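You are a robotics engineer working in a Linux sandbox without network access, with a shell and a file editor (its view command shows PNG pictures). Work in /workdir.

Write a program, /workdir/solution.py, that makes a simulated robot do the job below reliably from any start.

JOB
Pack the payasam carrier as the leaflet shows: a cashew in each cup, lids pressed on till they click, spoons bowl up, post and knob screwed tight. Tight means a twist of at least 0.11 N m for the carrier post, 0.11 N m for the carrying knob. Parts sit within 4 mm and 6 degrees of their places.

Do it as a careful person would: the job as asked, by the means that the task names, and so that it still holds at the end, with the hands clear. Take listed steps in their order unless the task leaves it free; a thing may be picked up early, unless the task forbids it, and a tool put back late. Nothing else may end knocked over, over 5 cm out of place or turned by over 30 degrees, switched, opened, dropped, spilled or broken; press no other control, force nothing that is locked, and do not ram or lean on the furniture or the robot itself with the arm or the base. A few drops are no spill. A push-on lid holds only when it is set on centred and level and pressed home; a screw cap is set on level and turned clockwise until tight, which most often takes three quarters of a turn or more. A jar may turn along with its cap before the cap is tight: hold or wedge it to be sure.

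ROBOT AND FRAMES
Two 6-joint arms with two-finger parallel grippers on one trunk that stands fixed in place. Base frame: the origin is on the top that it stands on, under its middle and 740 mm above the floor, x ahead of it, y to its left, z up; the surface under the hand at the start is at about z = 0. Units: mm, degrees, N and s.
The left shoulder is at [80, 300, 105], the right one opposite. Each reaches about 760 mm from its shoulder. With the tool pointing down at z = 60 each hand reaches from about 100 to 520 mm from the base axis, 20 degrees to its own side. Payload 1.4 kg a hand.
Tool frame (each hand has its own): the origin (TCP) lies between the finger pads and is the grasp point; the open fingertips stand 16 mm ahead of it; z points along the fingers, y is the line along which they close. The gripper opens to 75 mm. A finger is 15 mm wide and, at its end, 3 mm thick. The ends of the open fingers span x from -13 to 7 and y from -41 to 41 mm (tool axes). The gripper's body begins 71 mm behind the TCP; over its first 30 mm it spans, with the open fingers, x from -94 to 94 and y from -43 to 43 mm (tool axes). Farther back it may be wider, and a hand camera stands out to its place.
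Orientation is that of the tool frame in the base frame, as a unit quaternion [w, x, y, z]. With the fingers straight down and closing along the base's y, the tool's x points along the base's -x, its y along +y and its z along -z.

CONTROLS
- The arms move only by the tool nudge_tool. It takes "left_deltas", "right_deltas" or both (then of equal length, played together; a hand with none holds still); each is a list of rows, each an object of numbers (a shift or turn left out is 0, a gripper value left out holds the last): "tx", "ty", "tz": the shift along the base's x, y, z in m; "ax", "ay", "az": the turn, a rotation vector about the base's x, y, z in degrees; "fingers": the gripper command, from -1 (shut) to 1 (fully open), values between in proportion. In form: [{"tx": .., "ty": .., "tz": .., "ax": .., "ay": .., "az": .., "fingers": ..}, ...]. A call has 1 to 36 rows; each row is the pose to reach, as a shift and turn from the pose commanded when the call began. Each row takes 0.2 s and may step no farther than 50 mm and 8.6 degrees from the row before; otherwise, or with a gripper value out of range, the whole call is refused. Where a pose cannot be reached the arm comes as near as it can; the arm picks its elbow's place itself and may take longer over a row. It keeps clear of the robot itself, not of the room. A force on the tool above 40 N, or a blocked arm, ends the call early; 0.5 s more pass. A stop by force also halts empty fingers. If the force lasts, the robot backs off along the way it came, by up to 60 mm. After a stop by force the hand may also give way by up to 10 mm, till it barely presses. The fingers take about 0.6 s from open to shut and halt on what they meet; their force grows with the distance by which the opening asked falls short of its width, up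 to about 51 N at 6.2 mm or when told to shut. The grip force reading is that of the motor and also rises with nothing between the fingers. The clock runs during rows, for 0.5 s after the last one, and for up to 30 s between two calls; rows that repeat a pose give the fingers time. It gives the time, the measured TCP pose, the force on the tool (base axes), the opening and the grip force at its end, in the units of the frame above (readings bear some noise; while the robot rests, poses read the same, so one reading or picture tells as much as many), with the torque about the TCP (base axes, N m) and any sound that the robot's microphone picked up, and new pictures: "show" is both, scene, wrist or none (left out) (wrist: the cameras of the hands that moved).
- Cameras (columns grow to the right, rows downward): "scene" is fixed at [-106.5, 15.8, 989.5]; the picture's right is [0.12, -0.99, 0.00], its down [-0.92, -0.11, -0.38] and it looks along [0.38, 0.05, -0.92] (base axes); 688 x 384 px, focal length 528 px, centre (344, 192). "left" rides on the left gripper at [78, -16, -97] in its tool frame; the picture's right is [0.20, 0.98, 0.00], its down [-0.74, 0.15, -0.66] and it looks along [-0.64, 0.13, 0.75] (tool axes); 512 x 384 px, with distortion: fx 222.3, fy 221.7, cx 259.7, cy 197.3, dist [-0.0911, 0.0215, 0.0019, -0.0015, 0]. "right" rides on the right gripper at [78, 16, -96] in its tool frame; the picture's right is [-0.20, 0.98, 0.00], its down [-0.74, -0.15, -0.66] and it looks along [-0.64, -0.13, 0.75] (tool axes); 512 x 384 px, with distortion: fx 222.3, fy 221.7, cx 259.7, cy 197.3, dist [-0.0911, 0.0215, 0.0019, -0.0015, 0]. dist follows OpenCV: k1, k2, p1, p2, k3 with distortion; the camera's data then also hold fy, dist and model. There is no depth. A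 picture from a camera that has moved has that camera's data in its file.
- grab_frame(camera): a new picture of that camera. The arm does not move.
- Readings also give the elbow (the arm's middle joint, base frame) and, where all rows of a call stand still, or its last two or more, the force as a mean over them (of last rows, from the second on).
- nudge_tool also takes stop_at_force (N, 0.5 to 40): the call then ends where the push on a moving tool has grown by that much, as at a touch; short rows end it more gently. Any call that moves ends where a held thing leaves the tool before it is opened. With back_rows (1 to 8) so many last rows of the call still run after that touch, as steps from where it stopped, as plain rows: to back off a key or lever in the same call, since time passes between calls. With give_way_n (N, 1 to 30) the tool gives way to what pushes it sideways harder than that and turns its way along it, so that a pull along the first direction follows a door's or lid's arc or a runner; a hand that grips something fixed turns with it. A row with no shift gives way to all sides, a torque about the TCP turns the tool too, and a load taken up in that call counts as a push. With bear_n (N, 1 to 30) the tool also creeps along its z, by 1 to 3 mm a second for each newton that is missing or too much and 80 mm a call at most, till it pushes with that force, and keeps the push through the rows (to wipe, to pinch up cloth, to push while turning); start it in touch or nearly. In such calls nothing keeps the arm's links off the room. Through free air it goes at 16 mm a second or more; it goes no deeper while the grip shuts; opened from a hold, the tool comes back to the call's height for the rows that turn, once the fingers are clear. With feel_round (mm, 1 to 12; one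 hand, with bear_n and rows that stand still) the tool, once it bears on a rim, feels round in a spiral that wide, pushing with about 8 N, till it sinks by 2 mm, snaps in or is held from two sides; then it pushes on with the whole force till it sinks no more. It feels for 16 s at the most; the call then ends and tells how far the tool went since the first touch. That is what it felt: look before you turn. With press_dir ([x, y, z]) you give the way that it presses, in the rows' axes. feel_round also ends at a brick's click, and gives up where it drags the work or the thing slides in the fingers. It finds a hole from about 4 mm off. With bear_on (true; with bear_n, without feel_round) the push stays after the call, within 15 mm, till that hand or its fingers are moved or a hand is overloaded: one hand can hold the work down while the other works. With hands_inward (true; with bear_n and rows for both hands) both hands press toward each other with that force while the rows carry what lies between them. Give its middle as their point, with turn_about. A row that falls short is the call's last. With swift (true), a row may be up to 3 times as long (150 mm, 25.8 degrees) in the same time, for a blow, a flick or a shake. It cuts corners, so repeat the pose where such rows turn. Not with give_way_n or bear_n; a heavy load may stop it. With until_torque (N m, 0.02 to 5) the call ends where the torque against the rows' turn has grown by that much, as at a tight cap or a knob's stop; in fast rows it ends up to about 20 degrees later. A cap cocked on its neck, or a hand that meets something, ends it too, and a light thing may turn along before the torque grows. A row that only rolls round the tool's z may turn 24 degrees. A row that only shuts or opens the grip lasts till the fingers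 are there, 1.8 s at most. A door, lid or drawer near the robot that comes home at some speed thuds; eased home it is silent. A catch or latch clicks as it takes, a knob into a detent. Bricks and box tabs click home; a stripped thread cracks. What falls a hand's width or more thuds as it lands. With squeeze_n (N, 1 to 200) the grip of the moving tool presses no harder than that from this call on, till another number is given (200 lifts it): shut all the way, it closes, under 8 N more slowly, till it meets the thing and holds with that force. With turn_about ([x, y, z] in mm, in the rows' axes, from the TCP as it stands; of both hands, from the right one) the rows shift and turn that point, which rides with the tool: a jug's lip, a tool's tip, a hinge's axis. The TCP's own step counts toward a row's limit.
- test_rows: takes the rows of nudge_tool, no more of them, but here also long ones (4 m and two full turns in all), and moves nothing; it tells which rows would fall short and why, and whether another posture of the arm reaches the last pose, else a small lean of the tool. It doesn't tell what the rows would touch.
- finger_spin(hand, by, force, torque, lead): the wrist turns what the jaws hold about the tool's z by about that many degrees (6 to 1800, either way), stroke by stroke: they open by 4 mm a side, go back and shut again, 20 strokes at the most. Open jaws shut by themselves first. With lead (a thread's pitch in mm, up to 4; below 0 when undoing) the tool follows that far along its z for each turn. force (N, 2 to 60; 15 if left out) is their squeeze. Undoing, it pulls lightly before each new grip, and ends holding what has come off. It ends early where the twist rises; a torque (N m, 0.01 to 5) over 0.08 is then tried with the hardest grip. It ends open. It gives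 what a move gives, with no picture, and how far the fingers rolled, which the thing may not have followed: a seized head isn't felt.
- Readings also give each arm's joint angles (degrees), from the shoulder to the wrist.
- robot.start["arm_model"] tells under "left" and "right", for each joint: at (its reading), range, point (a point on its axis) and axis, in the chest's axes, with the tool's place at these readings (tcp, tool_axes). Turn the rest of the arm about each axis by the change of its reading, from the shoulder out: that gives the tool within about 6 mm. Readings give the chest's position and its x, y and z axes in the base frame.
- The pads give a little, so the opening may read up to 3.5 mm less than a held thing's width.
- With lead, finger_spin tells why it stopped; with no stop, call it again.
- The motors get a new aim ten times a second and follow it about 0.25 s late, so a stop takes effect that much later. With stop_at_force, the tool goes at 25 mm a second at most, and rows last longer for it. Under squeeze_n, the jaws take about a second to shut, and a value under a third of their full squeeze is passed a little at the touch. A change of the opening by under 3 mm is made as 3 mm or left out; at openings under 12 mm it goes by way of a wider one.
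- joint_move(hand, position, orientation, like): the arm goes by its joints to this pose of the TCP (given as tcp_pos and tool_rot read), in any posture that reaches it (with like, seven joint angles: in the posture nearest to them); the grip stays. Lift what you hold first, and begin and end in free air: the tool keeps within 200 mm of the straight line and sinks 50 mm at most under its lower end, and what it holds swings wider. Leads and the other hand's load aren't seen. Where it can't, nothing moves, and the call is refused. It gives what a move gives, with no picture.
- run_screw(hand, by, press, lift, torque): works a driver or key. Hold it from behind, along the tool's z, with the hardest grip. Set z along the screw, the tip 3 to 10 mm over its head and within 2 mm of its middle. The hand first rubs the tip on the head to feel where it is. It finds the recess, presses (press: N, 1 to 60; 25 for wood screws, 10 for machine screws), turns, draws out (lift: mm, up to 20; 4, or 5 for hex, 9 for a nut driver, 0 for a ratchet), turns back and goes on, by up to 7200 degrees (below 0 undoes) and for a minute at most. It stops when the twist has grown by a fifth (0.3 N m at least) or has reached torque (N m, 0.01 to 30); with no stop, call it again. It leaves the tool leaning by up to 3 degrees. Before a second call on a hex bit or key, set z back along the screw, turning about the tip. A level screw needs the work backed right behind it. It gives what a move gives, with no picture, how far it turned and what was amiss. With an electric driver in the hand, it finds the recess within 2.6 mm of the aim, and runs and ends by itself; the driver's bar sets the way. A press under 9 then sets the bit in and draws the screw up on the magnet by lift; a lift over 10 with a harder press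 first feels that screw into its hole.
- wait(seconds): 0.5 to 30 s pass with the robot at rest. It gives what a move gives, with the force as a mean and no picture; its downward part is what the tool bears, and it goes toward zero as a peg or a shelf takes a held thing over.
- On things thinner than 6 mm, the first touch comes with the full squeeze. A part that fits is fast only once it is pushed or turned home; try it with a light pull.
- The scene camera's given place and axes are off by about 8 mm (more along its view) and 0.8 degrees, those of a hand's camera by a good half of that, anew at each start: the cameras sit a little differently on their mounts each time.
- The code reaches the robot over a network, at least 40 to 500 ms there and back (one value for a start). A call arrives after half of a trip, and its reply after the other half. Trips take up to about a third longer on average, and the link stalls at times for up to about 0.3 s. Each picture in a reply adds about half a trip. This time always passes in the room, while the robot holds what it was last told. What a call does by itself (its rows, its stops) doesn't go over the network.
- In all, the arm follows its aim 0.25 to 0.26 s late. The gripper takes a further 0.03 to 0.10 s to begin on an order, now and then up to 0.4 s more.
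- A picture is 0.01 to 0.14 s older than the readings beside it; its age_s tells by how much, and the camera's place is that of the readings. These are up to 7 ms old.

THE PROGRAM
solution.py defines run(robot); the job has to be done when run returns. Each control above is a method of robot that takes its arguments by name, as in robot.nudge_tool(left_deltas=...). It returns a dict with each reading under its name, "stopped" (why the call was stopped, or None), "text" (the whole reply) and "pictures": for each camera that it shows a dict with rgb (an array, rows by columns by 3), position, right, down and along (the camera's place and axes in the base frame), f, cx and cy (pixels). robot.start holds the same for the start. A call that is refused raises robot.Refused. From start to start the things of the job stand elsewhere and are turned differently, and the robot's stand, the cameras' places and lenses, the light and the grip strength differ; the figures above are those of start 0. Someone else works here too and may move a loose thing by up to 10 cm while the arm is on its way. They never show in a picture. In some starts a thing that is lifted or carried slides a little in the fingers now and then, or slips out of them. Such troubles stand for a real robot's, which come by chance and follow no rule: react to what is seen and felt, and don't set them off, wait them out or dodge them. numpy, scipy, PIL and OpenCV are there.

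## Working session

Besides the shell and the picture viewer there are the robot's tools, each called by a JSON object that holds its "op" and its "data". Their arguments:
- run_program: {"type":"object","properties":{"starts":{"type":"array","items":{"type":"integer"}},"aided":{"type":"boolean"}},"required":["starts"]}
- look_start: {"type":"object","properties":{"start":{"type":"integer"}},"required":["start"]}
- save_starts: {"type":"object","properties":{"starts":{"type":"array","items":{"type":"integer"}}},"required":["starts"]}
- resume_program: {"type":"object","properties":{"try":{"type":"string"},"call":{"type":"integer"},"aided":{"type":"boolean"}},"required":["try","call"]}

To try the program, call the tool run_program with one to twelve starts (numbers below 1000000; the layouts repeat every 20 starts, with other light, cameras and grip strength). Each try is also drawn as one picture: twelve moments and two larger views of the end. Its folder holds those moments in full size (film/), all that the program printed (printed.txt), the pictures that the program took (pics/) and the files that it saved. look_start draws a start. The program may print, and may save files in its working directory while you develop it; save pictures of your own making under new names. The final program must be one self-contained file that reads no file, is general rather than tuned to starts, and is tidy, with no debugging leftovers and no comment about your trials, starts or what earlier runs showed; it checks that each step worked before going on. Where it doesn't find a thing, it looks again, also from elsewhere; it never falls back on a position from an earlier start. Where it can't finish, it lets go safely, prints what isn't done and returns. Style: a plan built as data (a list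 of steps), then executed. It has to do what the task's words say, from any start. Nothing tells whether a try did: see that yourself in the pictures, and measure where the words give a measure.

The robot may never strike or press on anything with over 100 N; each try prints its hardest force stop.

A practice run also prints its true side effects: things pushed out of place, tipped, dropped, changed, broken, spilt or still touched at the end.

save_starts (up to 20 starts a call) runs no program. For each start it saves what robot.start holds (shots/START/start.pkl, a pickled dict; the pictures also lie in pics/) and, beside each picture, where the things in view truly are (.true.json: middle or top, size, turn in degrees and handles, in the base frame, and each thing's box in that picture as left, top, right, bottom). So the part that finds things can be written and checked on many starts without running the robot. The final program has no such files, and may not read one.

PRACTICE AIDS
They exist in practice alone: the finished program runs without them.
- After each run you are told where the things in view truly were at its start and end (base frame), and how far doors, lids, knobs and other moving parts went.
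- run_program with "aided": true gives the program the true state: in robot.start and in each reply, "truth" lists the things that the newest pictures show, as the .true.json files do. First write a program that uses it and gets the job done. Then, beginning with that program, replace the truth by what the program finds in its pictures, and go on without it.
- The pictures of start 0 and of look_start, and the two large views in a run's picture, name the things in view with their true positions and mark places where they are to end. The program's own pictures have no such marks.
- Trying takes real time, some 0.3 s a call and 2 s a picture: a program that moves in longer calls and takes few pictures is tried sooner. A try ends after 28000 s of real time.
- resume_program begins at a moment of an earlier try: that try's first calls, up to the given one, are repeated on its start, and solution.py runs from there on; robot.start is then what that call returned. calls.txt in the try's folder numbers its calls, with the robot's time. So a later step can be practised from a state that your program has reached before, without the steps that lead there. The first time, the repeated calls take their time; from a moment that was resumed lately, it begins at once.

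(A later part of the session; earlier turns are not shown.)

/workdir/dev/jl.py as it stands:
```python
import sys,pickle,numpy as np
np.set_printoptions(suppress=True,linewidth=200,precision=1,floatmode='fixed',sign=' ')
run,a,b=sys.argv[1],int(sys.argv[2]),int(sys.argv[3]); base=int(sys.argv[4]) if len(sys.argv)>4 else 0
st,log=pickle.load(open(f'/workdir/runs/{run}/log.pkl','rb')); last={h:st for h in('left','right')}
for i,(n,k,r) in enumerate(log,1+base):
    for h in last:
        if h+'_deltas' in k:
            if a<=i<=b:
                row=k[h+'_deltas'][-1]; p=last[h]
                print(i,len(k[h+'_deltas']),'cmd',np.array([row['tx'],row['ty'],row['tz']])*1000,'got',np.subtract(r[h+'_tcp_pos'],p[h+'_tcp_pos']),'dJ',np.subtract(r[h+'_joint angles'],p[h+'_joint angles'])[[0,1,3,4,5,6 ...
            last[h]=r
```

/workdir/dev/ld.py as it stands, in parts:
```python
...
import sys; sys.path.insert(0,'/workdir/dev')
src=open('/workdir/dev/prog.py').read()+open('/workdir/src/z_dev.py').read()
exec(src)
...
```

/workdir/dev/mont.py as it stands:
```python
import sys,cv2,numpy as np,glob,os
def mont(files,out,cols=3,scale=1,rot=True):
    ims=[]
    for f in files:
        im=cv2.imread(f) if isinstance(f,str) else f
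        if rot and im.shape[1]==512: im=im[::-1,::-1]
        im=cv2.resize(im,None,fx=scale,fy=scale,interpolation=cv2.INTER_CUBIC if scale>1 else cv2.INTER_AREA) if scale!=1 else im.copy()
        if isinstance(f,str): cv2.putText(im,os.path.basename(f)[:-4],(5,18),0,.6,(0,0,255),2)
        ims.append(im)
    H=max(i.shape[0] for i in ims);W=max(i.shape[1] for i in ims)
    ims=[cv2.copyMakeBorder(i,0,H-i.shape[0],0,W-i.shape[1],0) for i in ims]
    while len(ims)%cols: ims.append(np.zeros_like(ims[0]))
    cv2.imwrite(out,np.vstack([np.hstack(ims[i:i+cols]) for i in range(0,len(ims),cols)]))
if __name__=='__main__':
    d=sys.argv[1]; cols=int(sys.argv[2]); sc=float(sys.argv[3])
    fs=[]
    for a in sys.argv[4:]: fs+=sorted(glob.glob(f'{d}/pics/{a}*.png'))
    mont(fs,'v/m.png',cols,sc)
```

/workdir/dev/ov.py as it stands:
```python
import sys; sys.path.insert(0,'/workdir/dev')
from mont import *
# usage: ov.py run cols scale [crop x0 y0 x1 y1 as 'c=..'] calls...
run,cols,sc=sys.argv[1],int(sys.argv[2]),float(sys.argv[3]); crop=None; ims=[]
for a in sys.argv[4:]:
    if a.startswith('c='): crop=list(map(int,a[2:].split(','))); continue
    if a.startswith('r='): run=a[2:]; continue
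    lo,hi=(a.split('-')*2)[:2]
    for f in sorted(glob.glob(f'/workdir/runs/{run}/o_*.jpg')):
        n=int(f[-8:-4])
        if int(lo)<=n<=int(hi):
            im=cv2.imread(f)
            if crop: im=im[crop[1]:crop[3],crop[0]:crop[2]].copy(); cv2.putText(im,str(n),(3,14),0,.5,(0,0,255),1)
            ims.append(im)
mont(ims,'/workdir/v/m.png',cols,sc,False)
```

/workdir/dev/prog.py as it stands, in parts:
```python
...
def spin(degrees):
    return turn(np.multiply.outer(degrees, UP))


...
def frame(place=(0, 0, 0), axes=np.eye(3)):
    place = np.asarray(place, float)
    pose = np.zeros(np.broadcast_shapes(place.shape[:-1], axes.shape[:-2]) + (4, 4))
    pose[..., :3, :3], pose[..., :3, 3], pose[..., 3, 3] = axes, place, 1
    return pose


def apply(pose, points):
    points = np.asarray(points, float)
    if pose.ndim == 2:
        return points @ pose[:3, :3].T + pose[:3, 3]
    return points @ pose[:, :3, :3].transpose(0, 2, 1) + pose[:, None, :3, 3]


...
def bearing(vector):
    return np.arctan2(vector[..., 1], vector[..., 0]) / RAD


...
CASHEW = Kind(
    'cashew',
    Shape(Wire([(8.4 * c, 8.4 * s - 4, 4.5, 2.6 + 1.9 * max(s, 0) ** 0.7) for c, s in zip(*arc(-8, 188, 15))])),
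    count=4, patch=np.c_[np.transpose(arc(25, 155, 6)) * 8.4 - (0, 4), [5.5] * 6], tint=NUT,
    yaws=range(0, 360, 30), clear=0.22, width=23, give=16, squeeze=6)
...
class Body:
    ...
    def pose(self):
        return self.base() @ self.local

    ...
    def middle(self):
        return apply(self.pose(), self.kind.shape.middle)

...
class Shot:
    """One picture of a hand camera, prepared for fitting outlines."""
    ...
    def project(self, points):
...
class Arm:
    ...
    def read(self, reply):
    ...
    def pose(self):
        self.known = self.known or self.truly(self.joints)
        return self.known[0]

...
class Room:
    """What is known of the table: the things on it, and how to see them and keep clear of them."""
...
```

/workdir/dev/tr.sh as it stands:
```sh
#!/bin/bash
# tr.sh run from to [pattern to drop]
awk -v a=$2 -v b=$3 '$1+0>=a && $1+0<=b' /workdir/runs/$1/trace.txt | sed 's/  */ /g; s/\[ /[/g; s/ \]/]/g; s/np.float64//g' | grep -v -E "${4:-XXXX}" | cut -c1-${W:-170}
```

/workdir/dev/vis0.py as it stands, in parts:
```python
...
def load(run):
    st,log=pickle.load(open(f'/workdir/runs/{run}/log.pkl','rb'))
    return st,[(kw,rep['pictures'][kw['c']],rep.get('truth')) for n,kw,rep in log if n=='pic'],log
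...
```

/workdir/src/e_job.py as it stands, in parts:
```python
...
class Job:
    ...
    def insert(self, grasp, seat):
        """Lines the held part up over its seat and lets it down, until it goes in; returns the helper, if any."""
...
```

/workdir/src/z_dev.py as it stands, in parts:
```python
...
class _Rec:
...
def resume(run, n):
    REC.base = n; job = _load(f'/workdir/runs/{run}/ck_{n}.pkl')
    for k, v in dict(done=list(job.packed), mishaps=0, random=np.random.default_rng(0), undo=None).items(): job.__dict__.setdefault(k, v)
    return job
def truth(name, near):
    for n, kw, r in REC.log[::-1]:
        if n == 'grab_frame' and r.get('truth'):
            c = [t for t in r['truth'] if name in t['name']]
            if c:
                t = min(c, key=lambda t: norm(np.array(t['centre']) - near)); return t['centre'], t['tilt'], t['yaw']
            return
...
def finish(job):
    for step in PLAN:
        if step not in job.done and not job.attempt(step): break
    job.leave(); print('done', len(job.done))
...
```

View /workdir/v/m.png

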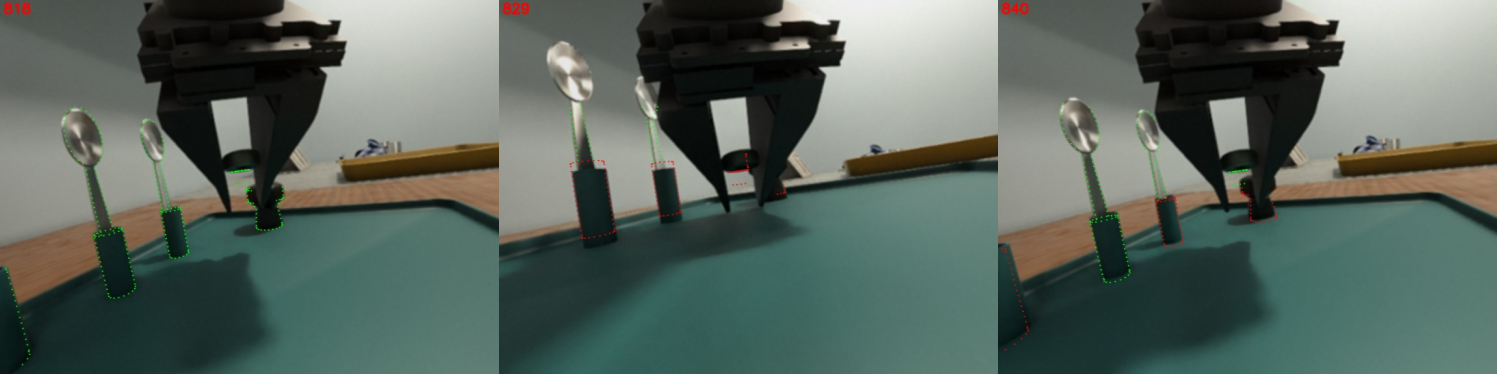

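```bash
cd /workdir && W=200 dev/tr.sh 027_start0 726 768 'XXX' | head -24; python3 dev/jl.py 027_start0 727 749 | cut -c1-150; python3 dev/ov.py 027_start0 3 0.65 726 729 739 756 761 763
```

```text
726 look r [1.5 1.4 1.3] carrier:0.14/0.5 washer:0.46/1.0
728 settle 1 [2.6 4.2 5.2] -> [0.3 -0. 0.6] [0.2 -0.3 0.]
729 look r [1.3 0.4 0.7] carrier:0.25/0.5 washer:0.36/1.0
738 settle 8 [2.6 0.5 12.3] -> [8.3 2.3 4.6] [1.1 -1.8 0.4]
739 look r [0.3 -0. 0.1] knob:0.23/0.9 carrier:0.13/0.5 stand:0.06/1.0 washer:0.29/1.0
747 settle 8 [8.6 2.3 4.8] -> [3.2 1.6 0.9] [0.5 -0.7 0.3]
749 TROUBLE the fingers closed to 0.7 mm on the washer
754 ROUTE washer [367. -261. 4.] [314. 71. 79.] 4.2 right 20.0 50.0 0.0 direct
756 look r [0.6 -0.4 1.3] carrier:0.09/0.5 stand:0.04/1.0 stand:0.05/1.0 washer:0.52/0.9>[5.6 -2. -0. -0. 0. 0.]
760 settle 3 [-0.5 0.3 -1.6] -> [-0.3 0.3 -0.9] [0.1 0.1 -0.]
761 look r [0.7 0. 0.5] carrier:0.14/0.5 stand:0.06/1.0 washer:0.47/0.7
762 settle 0 [0.6 -0.7 1.] -> [0.6 -0.7 1.] [-0.2 0.1 -0.2]
763 look r [-0.1 -0.4 -0.5] carrier:0.19/0.5 stand:0.03/0.9
764 settle 1 [0.4 -1.3 0.5] -> [0.3 -0.1 -0.8] [-0.5 0.3 -0.]
768 look r [0.6 0.5 0.4] carrier:0.17/0.5 washer:0.37/0.5>[0.4 0.1 1. -0.1 2. 0.1] stand:0.09/0.8 ERR[1. 1. -3.] 0/2
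768 width 20.5
727 3 cmd [ -2.2  -4.9 -21.7] got [  1.7  -1.6 -18.9] dJ [ 0.0  1.7  2.8 -4.3  0.5 -0.4] F [-0.1  0.7  3.9]
728 1 cmd [-2.8 -3.9 -5.1] got [-2.1 -3.9 -4.5] dJ [-0.3  0.3  0.6 -0.3  0.7 -0.3] F [-2.8  0.0  2.8]
730 2 cmd [ 1.5  4.1 -7.9] got [ 1.0  1.3 -1.3] dJ [ 0.2 -0.1  0.5 -0.8  0.0  0.0] F [-2.0 -2.3 10.7]
731 2 cmd [-1.6  1.4 -8.2] got [ 2.0  0.6 -0.4] dJ [ 0.1  0.0  0.2 -0.9  0.0  0.4] F [-4.6 -3.4 13.2]
732 2 cmd [-2.8 -0.3 -7.6] got [ 4.0  0.4 -1.1] dJ [ 0.0  0.1  0.4 -1.6 -0.1 -0.1] F [-8.2 -2.5 13.9]
733 2 cmd [-4.5 -0.5 -5.9] got [ 1.6  0.2 -0.5] dJ [ 0.0  0.1 -0.1 -0.3  0.1  0.0] F [-9.4 -4.3 16.8]
734 2 cmd [-4.7 -0.4 -5.2] got [ 5.6  1.0 -1.3] dJ [-0.1  0.7 -0.1 -1.3 -0.3  0.1] F [-8.3 -4.7 18.5]
735 2 cmd [-10.1  -1.2  -3.5] got [ 1.0 -0.2 -1.7] dJ [-0.1  0.4 -0.2 -0.2 -0.1  0.0] F [-8.7 -3.1 16.5]
736 2 cmd [-11.3  -1.7  -3.5] got [-1.0  0.0 -0.8] dJ [ 0.0  0.0  0.3  0.0 -0.1 -0.2] F [-4.0 -2.6 19.2]
737 2 cmd [-10.2  -1.5  -2.5] got [-3.9 -0.6 -1.3] dJ [-0.2  0.0  0.0  0.8 -0.5 -0.6] F [-6.5 -4.1 20.9]
738 2 cmd [-6.2 -2.0 -1.6] got [-2.7  0.1 -0.1] dJ [ 0.0 -0.1  0.2  0.6  0.0  0.1] F [-6.8 -4.0 22.3]
740 1 cmd [-8.5 -2.1 -4.6] got [-2.4 -0.3 -1.9] dJ [ 0.0  0.1  0.3  0.1  0.0  0.1] F [-8.6 -3.8 24.9]
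741 1 cmd [-6.1 -1.9 -2.7] got [-1.1  0.7 -0.7] dJ [ 0.1  0.0  0.0  0.0  0.1  0.7] F [-8.6 -5.2 26.7]
742 1 cmd [-4.5 -2.4 -2.1] got [-0.4 -0.2 -0.1] dJ [ 0.3  0.0  0.1  0.0  0.6  0.0] F [-8.9 -6.3 28.8]
743 1 cmd [-4.7 -1.2 -2.0] got [ 0.1 -0.4 -0.1] dJ [ 0.1  0.0  0.0  0.0  0.3  0.0] F [-7.9 -5.2 30.8]
744 1 cmd [-4.8 -0.7 -1.9] got [-0.2 -0.6  0.0] dJ [ 0.1  0.0 -0.1  0.2  0.4  0.0] F [-10.3  -4.8  31.0]
745 1 cmd [-4.4 -0.9 -1.9] got [-0.5 -0.4 -0.3] dJ [-0.1  0.0  0.1  0.1 -0.2 -0.4] F [-10.8  -3.3  31.5]
746 1 cmd [-3.8 -0.4 -1.7] got [-0.2  0.2  0.0] dJ [-0.1  0.0  0.0 -0.1 -0.3 -0.2] F [-6.2 -3.6 35.3]
747 1 cmd [-4.1 -0.5 -1.6] got [-0.3  0.4 -0.8] dJ [-0.2  0.1  0.0  0.1 -0.4  0.0] F [-12.7  -3.7  35.3]
748 1 cmd [ 0.0  0.0  0.0] got [ 6.4 -9.5 -2.7] dJ [-1.4  0.7  0.0 -1.7  1.0  1.2] F [-7.9 -8.2 33.2]
749 1 cmd [ 0.0  0.0  0.0] got [ 0.0  0.1  0.0] dJ [ 0.0  0.0  0.0  0.0 -0.1  0.0] F [-6.4 -6.6 31.2]
```

View /workdir/v/m.png

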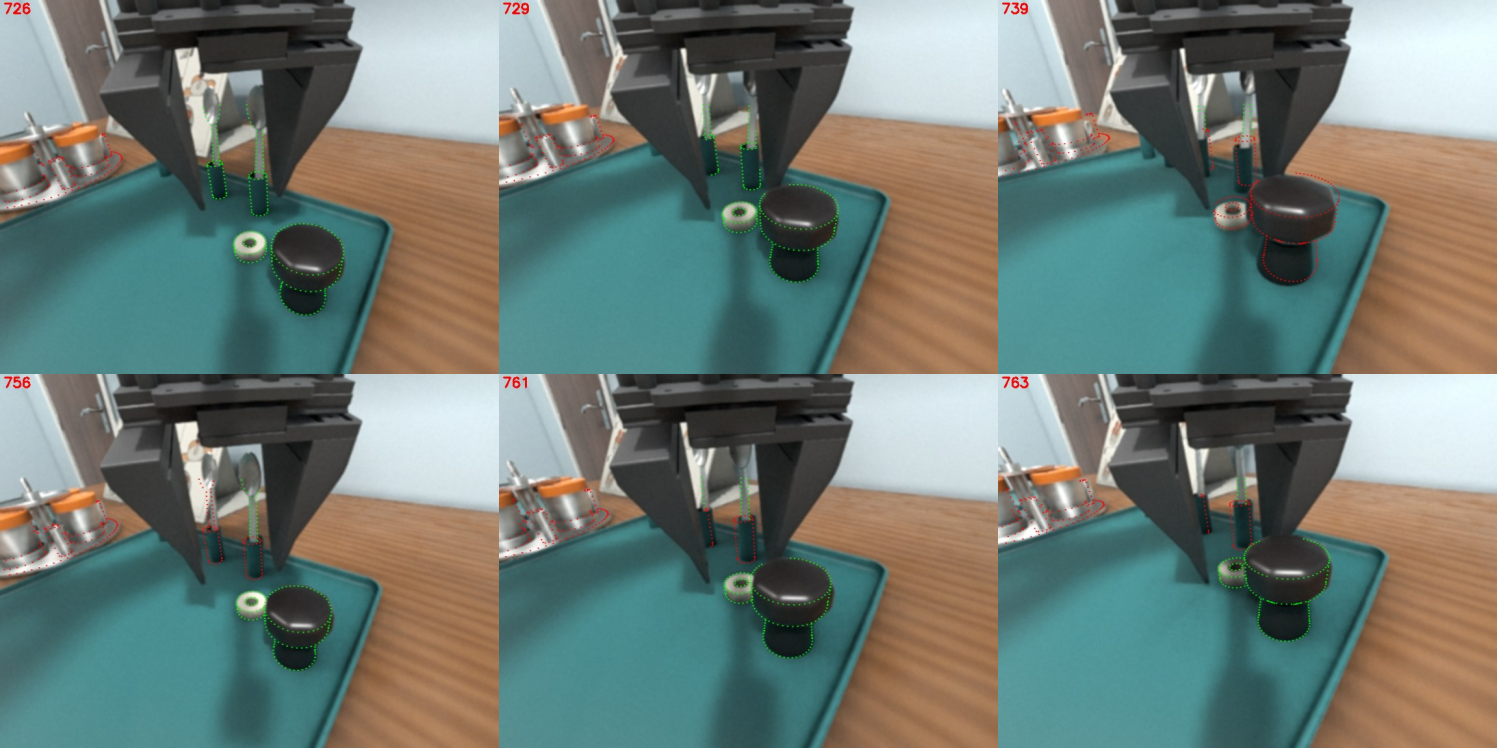

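```bash
cd /workdir && W=175 dev/tr.sh 027_start16 400 520 'so far|CKPT' | sed 's/carrier:[^ ]*//; s/stand:[^ ]*//g' | grep -v "settle [01] " | head -70
```

```text
400 look l [-0.2 0.3 -1.5]  cashew:0.56/0.8>[-0.9 -0. 2. -1.3 -1. 1.7] ERR[1. -1. -3.] 2/4
401 look l [-0.1 0.1 -0.1]  cashew:0.49/0.8>[-0.3 -0. 0.5 -0.6 -0.6 1.1] ERR[1. -1. -4.] 2/5
404 look l [0. -0.1 -0.1]  cashew:0.43/0.8>[-0.5 0. 0.6 0.1 -0.7 0.4] ERR[2. -2. -4.] 2/6
405 first [0. -0.3 0.2] 5.8 [3.3 -5.3 1.8]
406 look l [-0.2 -0.3 0.2]  cashew:0.50/0.8>[0.2 -0.1 -0.5 0. -0.8 -0.4] ERR[1. -2. -4.] 2/6
406 seen [-0.3 -0.6 0.7] 6.4
410 look l [0.2 0.1 0.]  cashew:0.53/1.0>[-7.2 1.7 -1.5 0. -1. 2.2]
410 placed [-7.4 1.4 -1.2] 0.9 0.53
410 TRUE cashew [-3.5 4.7] 52.0 tilt 0 yaw -38
410 STEP 7 cashew in cup 3
410 ROUTE cashew [377. 193. 4.] [231. 65. 52.] 12.0 left 35.0 170.0 350.0 direct
412 look l [0.5 -0.8 0.9]  cashew:0.21/1.0
412 TROUBLE the cashew is not where it was
415 LOST cashew [377. 193. 4.]
417 look l [-0. -1.4 1.1] 
419 look l [-0.3 -0.5 0.1] 
421 look l [0. -0.5 0.2] 
421 NOTICED cashew [376. 194. 4.] 0.25 0.35
421 ROUTE cashew [376. 194. 4.] [231. 65. 52.] 6.7 left 30.0 180.0 350.0 direct
423 look l [0.7 -0.3 0.7]  cashew:0.32/1.0>[-0.6 -0.1 0. -0. 0. 2.]
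426 settle 2 [-0.3 3.7 -0.5] -> [-0.4 -0.4 -0.7] [0. 0. 0.1]
427 look l [0.4 -0. 0.3]  cashew:0.32/1.0>[0.1 -0. 0. -0. 0. 1.2]
430 look l [0.2 -0.2 0.2] 
432 TROUBLE the fingers closed to 0.0 mm on the cashew
435 ROUTE cashew [375. 194. 4.] [231. 65. 52.] 7.9 left 30.0 180.0 350.0 direct
437 look l [-0.1 -0.8 0.4]  cashew:0.11/1.0
437 TROUBLE the cashew is not where it was
440 LOST cashew [375. 194. 4.]
442 look l [-0.3 -1. 0.5] 
444 look l [-0. -0.5 0.2] 
446 look l [0.3 -0.4 0.1] 
446 NOTICED cashew [378. 194. 4.] 0.26 0.32
446 ROUTE cashew [378. 194. 4.] [231. 65. 52.] 13.3 left 35.0 120.0 350.0 direct
448 look l [0. -1. 0.4]  cashew:0.21/1.0
448 TROUBLE the cashew is not where it was
451 LOST cashew [378. 194. 4.]
453 look l [0.3 -0.5 0.9] 
455 look l [-0.1 -0.6 0.1] 
457 look l [0.1 -0.3 0.2] 
457 NOTICED cashew [378. 194. 4.] 0.26 0.25
457 ROUTE cashew [378. 194. 4.] [231. 65. 52.] 14.5 left 35.0 120.0 350.0 direct
459 look l [0.3 -0.6 0.5]  cashew:0.20/1.0
459 TROUBLE the cashew is not where it was
462 LOST cashew [378. 194. 4.]
464 look l [0.3 -0.7 0.8] 
466 look l [-0.2 -0.2 0.3] 
468 look l [-0. -0.3 0.1] 
468 NOTICED cashew [378. 194. 4.] 0.25 0.25
468 ROUTE cashew [378. 194. 4.] [231. 65. 52.] 14.5 left 35.0 120.0 350.0 direct
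470 look l [-0.5 -0.7 -0.2]  cashew:0.18/1.0
470 TROUBLE the cashew is not where it was
473 LOST cashew [378. 194. 4.]
475 look l [0.3 -0.7 0.7] 
477 look l [0. -0.5 -0.] 
479 look l [-0.1 -0.4 0.1] 
479 NOTICED cashew [378. 194. 4.] 0.23 0.29
479 ROUTE cashew [378. 194. 4.] [231. 65. 52.] 14.9 left 45.0 110.0 350.0 direct
481 look l [1. 0.2 0.9]  cashew:0.48/1.0>[-2.2 0.1 -0. 0. 0. -11.7]
483 look l [0.8 -0.3 1.]  cashew:0.41/1.0
485 look l [0.2 0. 0.3] 
487 settle 2 [-0. 0.8 1.2] -> [-0.5 0.6 -1.1] [-0.1 0.2 0.]
491 look l [0.8 0.3 0.7]  cashew:0.44/0.9>[0.2 -1.7 1.4 2.8 -6.3 5.1] ERR[-3. 1. -3.] 0/7
491 width 23.0
493 look l [0.4 0. -0.5]  cashew:0.41/0.9>[-1.2 -0.1 0.7 0.1 5.2 -1.5] ERR[-0. 0. -1.] 1/1
494 look l [0. -0. -0.]  cashew:0.43/0.9 ERR[-0. 0. -1.] 1/0
497 look l [0.4 -0.1 0.1]  cashew:0.38/0.9 ERR[0. -0. -1.] 1/1
498 first [-0.7 0.6 -1.3] 0.8 [0.5 1.1 2.8]
499 look l [0. 0.1 -0.2]  cashew:0.55/0.3 ERR[-1. -0. -1.] 1/1
499 seen [-0.8 0.6 -1.4] 0.8
503 look l [0. -0.5 0.1]  cashew:0.21/1.0
```

```bash
cd /workdir && python3 dev/ov.py 027_start16 4 1.3 c=240,200,540,440 412 423 427 430 437 448 481 483 485 491 503 410; W=175 dev/tr.sh 027_start16 503 520 'so far|CKPT|settle'
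```

```text
503 look l [0. -0.5 0.1] carrier:0.48/0.5 cashew:0.21/1.0
503 placed [0.7 -0.2 -0.1] 0.0 0.21
505 look l [-0. 0.5 -0.6] carrier:0.38/0.5 cashew:0.49/1.0>[-3.2 1.1 -0.5 0.1 0.1 -2.8]
505 placed [-2.5 0.8 -0.6] 0.1 0.49
505 TRUE cashew [1.5 3.3] 52.0 tilt 0 yaw 12
505 STEP 8 cashew in cup 4
505 ROUTE cashew [143. 360. -0.] [234. -15. 51.] 48.4 left 0.0 240.0 0.0 direct
505 TROUBLE a place is out of the left arm's reach
507 ROUTE cashew [143. 360. -0.] [234. -15. 51.] 49.1 left 0.0 240.0 0.0 direct
507 TROUBLE a place is out of the left arm's reach
509 ROUTE cashew [143. 360. -0.] [234. -15. 51.] 50.2 left 0.0 240.0 0.0 direct
509 TROUBLE a place is out of the left arm's reach
511 ROUTE cashew [143. 360. -0.] [234. -15. 51.] 48.4 left 0.0 240.0 0.0 direct
511 TROUBLE a place is out of the left arm's reach
513 ROUTE cashew [143. 360. -0.] [234. -15. 51.] 49.5 left 0.0 240.0 0.0 direct
513 TROUBLE a place is out of the left arm's reach
515 ROUTE cashew [143. 360. -0.] [234. -15. 51.] 48.8 left 0.0 240.0 0.0 direct
515 TROUBLE a place is out of the left arm's reach
517 ROUTE cashew [143. 360. -0.] [234. -15. 51.] 52.2 left 0.0 240.0 0.0 direct
517 TROUBLE a place is out of the left arm's reach
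```

View /workdir/v/m.png

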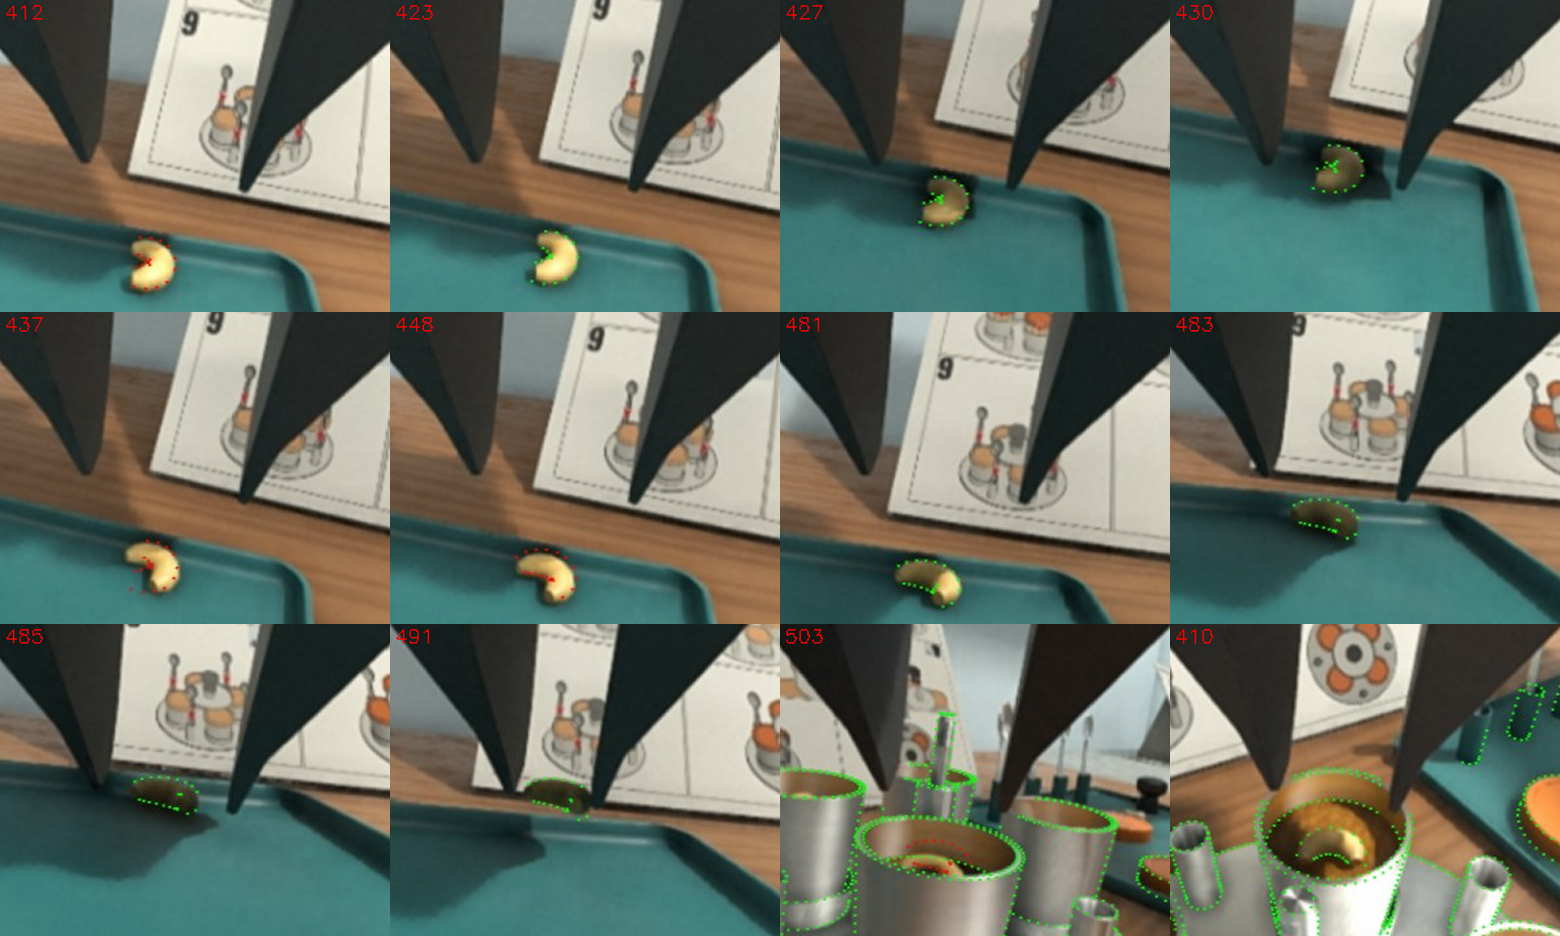

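```bash
cd /workdir && ls runs/027_start16/pics | head -5; ls runs/027_start16/pics | wc -l; cat > dev/t20.py <<'EOF'
import pickle,sys,glob,cv2,numpy as np
sys.path.insert(0,'/workdir/dev')
from mont import *
run=sys.argv[1]
start,log=pickle.load(open(f'/workdir/runs/{run}/log.pkl','rb'))
for n in map(int,sys.argv[2:]):
    name,kw,r=log[n-1]
    print(n,name,[ (t['name'],t['centre'],t['size'],t['yaw'],t.get('box')) for t in r.get('truth',[]) if 'cashew' in t['name']])
EOF
python3 dev/t20.py 027_start16 412 437 448 481; sed -n 410,414p runs/027_start16/calls.txt | cut -c1-150
```

```text
000_left.json
000_left.png
000_right.json
000_right.png
000_scene.json
362
412 grab_frame [('fried cashew', [309.0, 67.0, 52.0], [25.0, 17.0, 9.0], -25.0, None), ('fried cashew', [144.0, 359.0, 5.0], [25.0, 17.0, 9.0], -78.0, None), ('fried cashew', [379.0, 193.0, 9.0], [25.0, 17.0, 9.0], -169.0, None), ('fried cashew', [311.0, -9.0, 52.0], [25.0, 17.0, 9.0], -126.0, None)]
437 grab_frame [('fried cashew', [309.0, 67.0, 52.0], [25.0, 17.0, 9.0], -25.0, None), ('fried cashew', [144.0, 359.0, 5.0], [25.0, 17.0, 9.0], -78.0, None), ('fried cashew', [379.0, 193.0, 9.0], [25.0, 17.0, 9.0], -130.0, None), ('fried cashew', [311.0, -9.0, 52.0], [25.0, 17.0, 9.0], -126.0, None)]
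448 grab_frame [('fried cashew', [309.0, 67.0, 52.0], [25.0, 17.0, 9.0], -25.0, None), ('fried cashew', [144.0, 359.0, 5.0], [25.0, 17.0, 9.0], -78.0, None), ('fried cashew', [379.0, 193.0, 9.0], [25.0, 17.0, 9.0], -130.0, None), ('fried cashew', [311.0, -9.0, 52.0], [25.0, 17.0, 9.0], -126.0, None)]
481 grab_frame [('fried cashew', [309.0, 67.0, 52.0], [25.0, 17.0, 9.0], -25.0, None), ('fried cashew', [144.0, 359.0, 5.0], [25.0, 17.0, 9.0], -78.0, None), ('fried cashew', [379.0, 193.0, 9.0], [25.0, 17.0, 9.0], -130.0, None), ('fried cashew', [311.0, -9.0, 52.0], [25.0, 17.0, 9.0], -126.0, None)]
410 733.5 s grab_frame
411 741.2 s nudge_tool
412 741.5 s grab_frame
413 743.0 s nudge_tool
414 745.5 s nudge_tool
```

```bash
cd /workdir && ls runs/027_start16/pics | sed -n '7,14p;355,362p' | tr '\n' ' '; ls dev; grep -h -o '"name": "fried cashew"[^}]*"size": \[[^]]*\]' shots/*/pics/000_scene.true.json 2>/dev/null | sed 's/.*"size"//' | sort | uniq -c; diff <(cat src/a_geo.py src/b_see.py src/c_arm.py src/d_room.py src/e_job.py) dev/prog.py && echo same
```

```text
003_left.json 003_left.png 007_left.json 007_left.png 010_left.json 010_left.png 015_right.json 015_right.png 549_left.json 549_left.png 551_left.json 551_left.png 555_left.json 555_left.png 557_left.json 557_left.png MN.pkl
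ba1.pkl
ba1.py
ba2.pkl
ba2.py
base0.py
cl.py
crop.py
ed.py
fing1.py
fing2.py
fing3.pkl
fing3.py
fr2.py
fric.py
jl.py
kfit.py
kin.py
ld.py
mont.py
ov.py
prog.py
rp.py
rp2.py
rz.py
sp.sh
sum.sh
t1.py
t10.py
t11.py
t12.py
t13.py
t2.py
t20.py
t3.py
t4.py
t5.py
t6.py
t7.py
t8.py
t9.py
tr.sh
vis0.py
x1.py
x2.py
x3.py
x4.py
x5.py
x6.py
x7.py
     65 : [25.0, 17.0, 9.0]
same
```

```bash
cd /workdir && cat dev/rp.py; echo ------; cat dev/rp2.py; echo -----; cat dev/kfit.py | head -60; cat runs/027_start16/pics/557_left.json | head -c 600
```

```text
import sys,pickle,time,glob; sys.path.insert(0,'/workdir/dev')
from prog import *
from mont import mont
np.set_printoptions(suppress=True,linewidth=200,precision=2)
NM={'carrier base':CARRIER,'payasam cup':CUP,'keeper plate':PLATE,'thick washer':WASHER,'cup lid':LID,'fried cashew':CASHEW,'payasam spoon':SPOON,'carrier post':POST,'carrying knob':KNOB}
class Rep:
    def __init__(s,run):
        s.d=f'/workdir/runs/{run}'; s.start,s.log=pickle.load(open(s.d+'/log.pkl','rb')); s.i=0; s.k=-1
        s.files=sorted((f for f in glob.glob(s.d+'/pics/*.png') if '/000_' not in f),key=lambda f:int(f.split('/')[-1].split('_')[0]))
        s.room=Room(s); s.A={a.name:a for a in s.room.arms}
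    def next(s):
        while s.i<len(s.log):
            n,kw,rep=s.log[s.i]; s.i+=1
            if n=='grab_frame': s.cur=rep; s.k+=1; return s.A[kw['camera']]
            for h in s.A:
                if h+'_deltas' in kw or kw.get('hand')==h: s.A[h].read(rep)
    def grab_frame(s,camera):
        p=dict(s.cur['pictures'][camera]); p['rgb']=cv2.imread(s.files[s.k])[:,:,::-1].copy(); return {'pictures':{camera:p}}
    def truth(s):
        T=[]
        for tr in [s.start.get('truth',[])]+[r.get('truth') or [] for n,k,r in s.log]:
            for t in tr:
                if t['name'] in NM and not any(u['name']==t['name'] and norm(np.subtract(u['centre'],t['centre']))<5 for u in T): T.append(t)
        return [(NM[t['name']],np.r_[t['centre'][:2],t['foot_top_z'][0]],t['yaw']) for t in T]
def draw(room,shot,s=2,bodies=None):
    im=cv2.resize(np.clip((shot.image/20)**2-8,0,255).astype(np.uint8)[:,:,::-1],None,fx=s,fy=s,interpolation=cv2.INTER_CUBIC); tx=[]
    for b in bodies or room.bodies:
        P=outline(shot,b.kind.shape,b.pose(),room.screens(shot,b))[0]; f=shot.fits.get(b)
        if not len(P): continue
        U=shot.project(P)
        for u,v in U: cv2.circle(im,(int((u+.5)*s*16-8),int((v+.5)*s*16-8)),10,(0,255,0) if f and f.support>b.kind.clear else (0,0,255),-1,cv2.LINE_AA,4)
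        if f: tx.append((f'{f.support:.2f}',(np.array([511,383])-U.mean(0))*s))
    im=im[::-1,::-1].copy()
    for t,p in tx: cv2.putText(im,t,tuple(p.astype(int)),0,.45,(255,255,0),1)
    return im
------
import sys,pickle,time,glob,os; sys.path.insert(0,'/workdir/dev')
from prog import *
import prog
from mont import mont
np.set_printoptions(suppress=True,linewidth=200,precision=2)
NM={'carrier base':CARRIER,'payasam cup':CUP,'keeper plate':PLATE,'thick washer':WASHER,'cup lid':LID,'fried cashew':CASHEW,'payasam spoon':SPOON,'carrier post':POST,'carrying knob':KNOB}
class Replay:
    Refused=KeyError
    def __init__(s,run):
        s.d=f'/workdir/runs/{run}'; s.start,s.log=pickle.load(open(s.d+'/log.pkl','rb')); s.i=0; s.k=-1
        s.files=sorted((f for f in glob.glob(s.d+'/pics/*.png') if '/000_' not in f),key=lambda f:int(f.split('/')[-1].split('_')[0]))
    def __getattr__(s,name):
        if name.startswith('_'): raise AttributeError(name)
        def call(**kw):
            n,k,rep=s.log[s.i]; s.i+=1; assert n==name,(s.i,n,name)
            if n=='grab_frame':
                s.k+=1; c=kw['camera']; p=dict(rep['pictures'][c]); p['rgb']=cv2.imread(s.files[s.k])[:,:,::-1].copy(); return {**rep,'pictures':{c:p}}
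            return rep
        return call
    def truth(s):
        T=[]
        for tr in [s.start.get('truth',[])]+[r.get('truth') or [] for n,k,r in s.log]:
            for t in tr:
                if t['name'] in NM and not any(u['name']==t['name'] and norm(np.subtract(u['centre'],t['centre']))<5 for u in T): T.append(t)
        return [(NM[t['name']],np.r_[t['centre'][:2],t['foot_top_z'][0]],t['yaw']) for t in T]
-----
import sys; sys.path.insert(0,'/workdir/dev')
from ba2 import *
exec(open('/workdir/dev/kin.py').read())
G,bodies,views=pickle.load(open('/workdir/dev/ba2.pkl','rb'))
runs={0:'003_start0',12:'004_start12',3:'004_start3'}
for k,run in runs.items():
    st,pics,log=load(run)
    # previous nudge replies
    prev={};seq=[];lastq={h:np.array(st[h+'_joint angles'])[JOINTS] for h in('left','right')};dq={h:np.zeros(6) for h in lastq}
    for n,kw,rep in log:
        if n=='nudge':
            for h in lastq:
                q=np.array(rep[h+'_joint angles'])[JOINTS];dq[h]=np.clip(dq[h]+(q-lastq[h]),-.5,.5);lastq[h]=q
            prev=rep
        else: seq.append((prev,dq[kw['c']].copy()))
    for c in('left','right'):
        ch=Chain(st['arm_model'][c],np.array([0,0,105.]));vs=[v for v in views if v['run']==k and v['c']==c and v['n']>300]
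        Mm=mount(k,c);A=[];Y=[];W=[];B=[];Cg=[];Fr=[]
        for v in vs:
            q=np.array(v['kw']['q'][c])[JOINTS];P,R,ax,pt=ch.fk(q);Mp=v['tool']@Mm
            o=v['tool'][:3,3]+[0,0,-40]
            D=v['M']@inv(Mp);y=np.r_[ap(D,o)-o,rv(D[:3,:3])]
            Jq=np.vstack([np.radians(np.cross(ax,o-pt)).T,ax.T])
            Rt=v['tool'][:3,:3];Jm=np.block([[Rt,np.radians(np.cross(Rt.T,o-Mp[:3,3])).T],[np.zeros((3,3)),Rt]])
            A.append(np.c_[Jq,np.eye(6)[:,:3],Jm]);Y.append(y)
            Rc=Mp[:3,:3];K=np.block([[Rc,np.radians(np.cross(Rc.T,o-Mp[:3,3])).T],[np.zeros((3,3)),Rc]])
            Cv=K@np.linalg.inv(v['H']/1.0)@K.T+np.diag([.3,.3,.3,.1,.1,.1])**2;W.append(np.linalg.cholesky(np.linalg.inv(Cv)).T)
            B.append(Jq*seq[v['i']][1]*2)
            g=np.einsum('ij,ij->i',ax,np.cross(P-R[:,2]*120-pt,[0,0,-1.]))/300;Cg.append(Jq*g)
        print('run',k,c,len(vs),'raw rms',np.sqrt((np.array(Y)**2).mean(0)).round(2))
        pri=np.r_[[3]*6,[2]*3,[.3]*3,[.25]*3]
        for name,E in(('offs',None),('back',B),('grav',Cg),('both',[np.c_[a,b] for a,b in zip(B,Cg)])):
            AA=A if E is None else [np.c_[a,e] for a,e in zip(A,E)];pr=np.r_[pri,[1]*(AA[0].shape[1]-15)]
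            M=np.vstack([w@a for w,a in zip(W,AA)]+[np.diag(1/pr)]);y=np.r_[np.concatenate([w@y for w,y in zip(W,Y)]),np.zeros(len(pr))]
            x=np.linalg.lstsq(M,y,rcond=None)[0];res=np.array([y-a@x for y,a in zip(Y,AA)])
            print('  ',name,'res',np.sqrt((res**2).mean(0)).round(2),'dq',x[:6].round(2),'t',x[6:9].round(1),x[9:15].round(1) if E is None else x[15:].round(2))
{"position": [126.5, 101.1, 246.1], "right": [0.2508, 0.9678, -0.0198], "down": [0.6905, -0.1644, 0.7045], "along": [0.6785, -0.1904, -0.7095], "f": 222.3, "cx": 259.7, "cy": 197.3, "fy": 221.7, "dist": [-0.0911, 0.0215, 0.0019, -0.0015, 0], "model": "radial", "age_s": 0.077}
```

```bash
cd /workdir && cp dev/prog.py dev/prog027.py && cat > dev/rp3.py <<'EOF'
"""replay a run from a checkpoint: exec this, then job = replay(RUN, n, end); finish(job) raises End"""
import sys, os, glob, pickle
os.makedirs('/tmp/rp', exist_ok=True); os.chdir('/tmp/rp')
exec(open(os.environ.get('PROG', '/workdir/dev/prog.py')).read() + open('/workdir/src/z_dev.py').read())
np.set_printoptions(suppress=True, linewidth=200)
class End(BaseException): pass
class Replay:
    Refused = KeyError
    def __init__(s, run, n, end, base=0):
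        s.d = f'/workdir/runs/{run}'; s.start, s.log = pickle.load(open(s.d + '/log.pkl', 'rb')); s.i = n - base; s.end = end - base
        s.k = sum(l[0] == 'grab_frame' for l in s.log[:s.i]) - 1
        s.files = sorted((f for f in glob.glob(s.d + '/pics/*.png') if '/000_' not in f), key=lambda f: int(f.split('/')[-1].split('_')[0]))
    def __getattr__(s, name):
        if name.startswith('_'): raise AttributeError(name)
        def call(**kw):
            if s.i >= min(s.end, len(s.log)): raise End
            n, k, rep = s.log[s.i]; s.i += 1
            if n != name: print('DIVERGED', s.i, n, name); raise End
            if n == 'grab_frame':
                s.k += 1; c = kw['camera']; p = dict(rep['pictures'][c]); s.file = s.files[s.k]; p['rgb'] = cv2.imread(s.file)[:, :, ::-1].copy(); s.pic = p; return {**rep, 'pictures': {c: p}}
            return rep
        return call
def replay(run, n, end):
    global REC, RP
    RP = Replay(run, n, end); REC = _Rec(RP); return resume(run, n)
def ckpts(run): return {l.split(' ', 2)[2].strip(): int(l.split()[0]) for l in open(f'/workdir/runs/{run}/trace.txt') if ' CKPT ' in l}
def _draw(*a): pass
def ckpt(*a): pass
def say(*a): pass
EOF
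cat > dev/t21.py <<'EOF'
exec(open('/workdir/dev/rp3.py').read())
DATA=[]
_l3=Room.look
def _l4(self,arm,doubts=None):
    shot=_l3(self,arm,doubts)
    for b,f in shot.fits.items():
        if b.kind is CASHEW and f and f.share>0.85 and b.parent is None and norm(b.middle()-shot.camera[:3,3])<230:
            t=truth('cashew',b.middle())
            if t and norm(np.array(t[0])-b.middle())<12: DATA.append(dict(run=RUN,n=REC.base+len(REC.log),pic=RP.pic,cam=shot.camera.copy(),free=shot.free.copy(),pose=b.pose(),true=t,sup=f.support))
    return shot
Room.look=_l4
for RUN in sys.argv[2:]:
    c=ckpts(RUN); job=replay(RUN,c['after 4 True'],c.get('after 8 True',9999))
    try: finish(job)
    except End: pass
    print(RUN,len(DATA),REC.base+len(REC.log))
pickle.dump(DATA,open(sys.argv[1],'wb'))
EOF
export OMP_NUM_THREADS=1; (python3 dev/t21.py /tmp/cash1.pkl 027_start0 027_start2 027_start16 > /tmp/o1.txt 2>&1 &) ; time python3 dev/t21.py /tmp/cash2.pkl 027_start9 027_start17 2>&1 | tail -5; sleep 20; tail -5 /tmp/o1.txt
```

```text
cashew in cup 2: the cashew is not where it was
cashew in cup 2: the cashew is not where it was
cashew in cup 2: the cashew is not where it was
done 6
027_start17 29 523
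real	1m5.177s
user	1m3.240s
sys	0m0.554s
```

```bash
cd /workdir && sleep 15; tail -2 /tmp/o1.txt; cat > dev/t22.py <<'EOF'
import sys,pickle; sys.path.insert(0,'/workdir/dev')
from prog import *
from mont import mont
D=pickle.load(open('/tmp/cash1.pkl','rb'))+pickle.load(open('/tmp/cash2.pkl','rb'))
print(len(D))
ims=[]
for d in D[::max(1,len(D)//24)][:24]:
    s=Shot(d['pic'],d['cam']); 
    # top view at z = mid height, in the true yaw frame
    P=frame(d['pose'][:3,3],spin(float(d['true'][2])))
    g=np.stack(np.broadcast_arrays(np.linspace(-20,20,240)[None,:],np.linspace(20,-20,240)[:,None],4.5),-1)
    uv=s.project(apply(P,g.reshape(-1,3)).reshape(240,240,3)).astype(np.float32)
    im=cv2.remap(d['pic']['rgb'][:,:,::-1].copy(),uv,None,cv2.INTER_CUBIC)
    im=cv2.normalize(im,None,0,255,cv2.NORM_MINMAX)
    e=apply(inv(P),d['cam'][:3,3]); el=np.degrees(np.arctan2(e[2],norm(e[:2])))
    for x,y,z,r in CASHEW.shape.pieces[0].knots:
        q=apply(inv(P)@d['pose'],(x,y,z)); cv2.circle(im,(int(120+q[0]*6),int(120-q[1]*6)),1,(0,0,255),-1)
    cv2.putText(im,f"{d['run'][9:]}:{d['n']} s{d['sup']:.2f} el{el:.0f} az{bearing(e):.0f}",(3,14),0,.45,(0,255,255),1); ims.append(im)
mont(ims,'/workdir/v/m.png',6,1,False)
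EOF
python3 dev/t22.py
```

```text
done 8
027_start16 75 522
104
```

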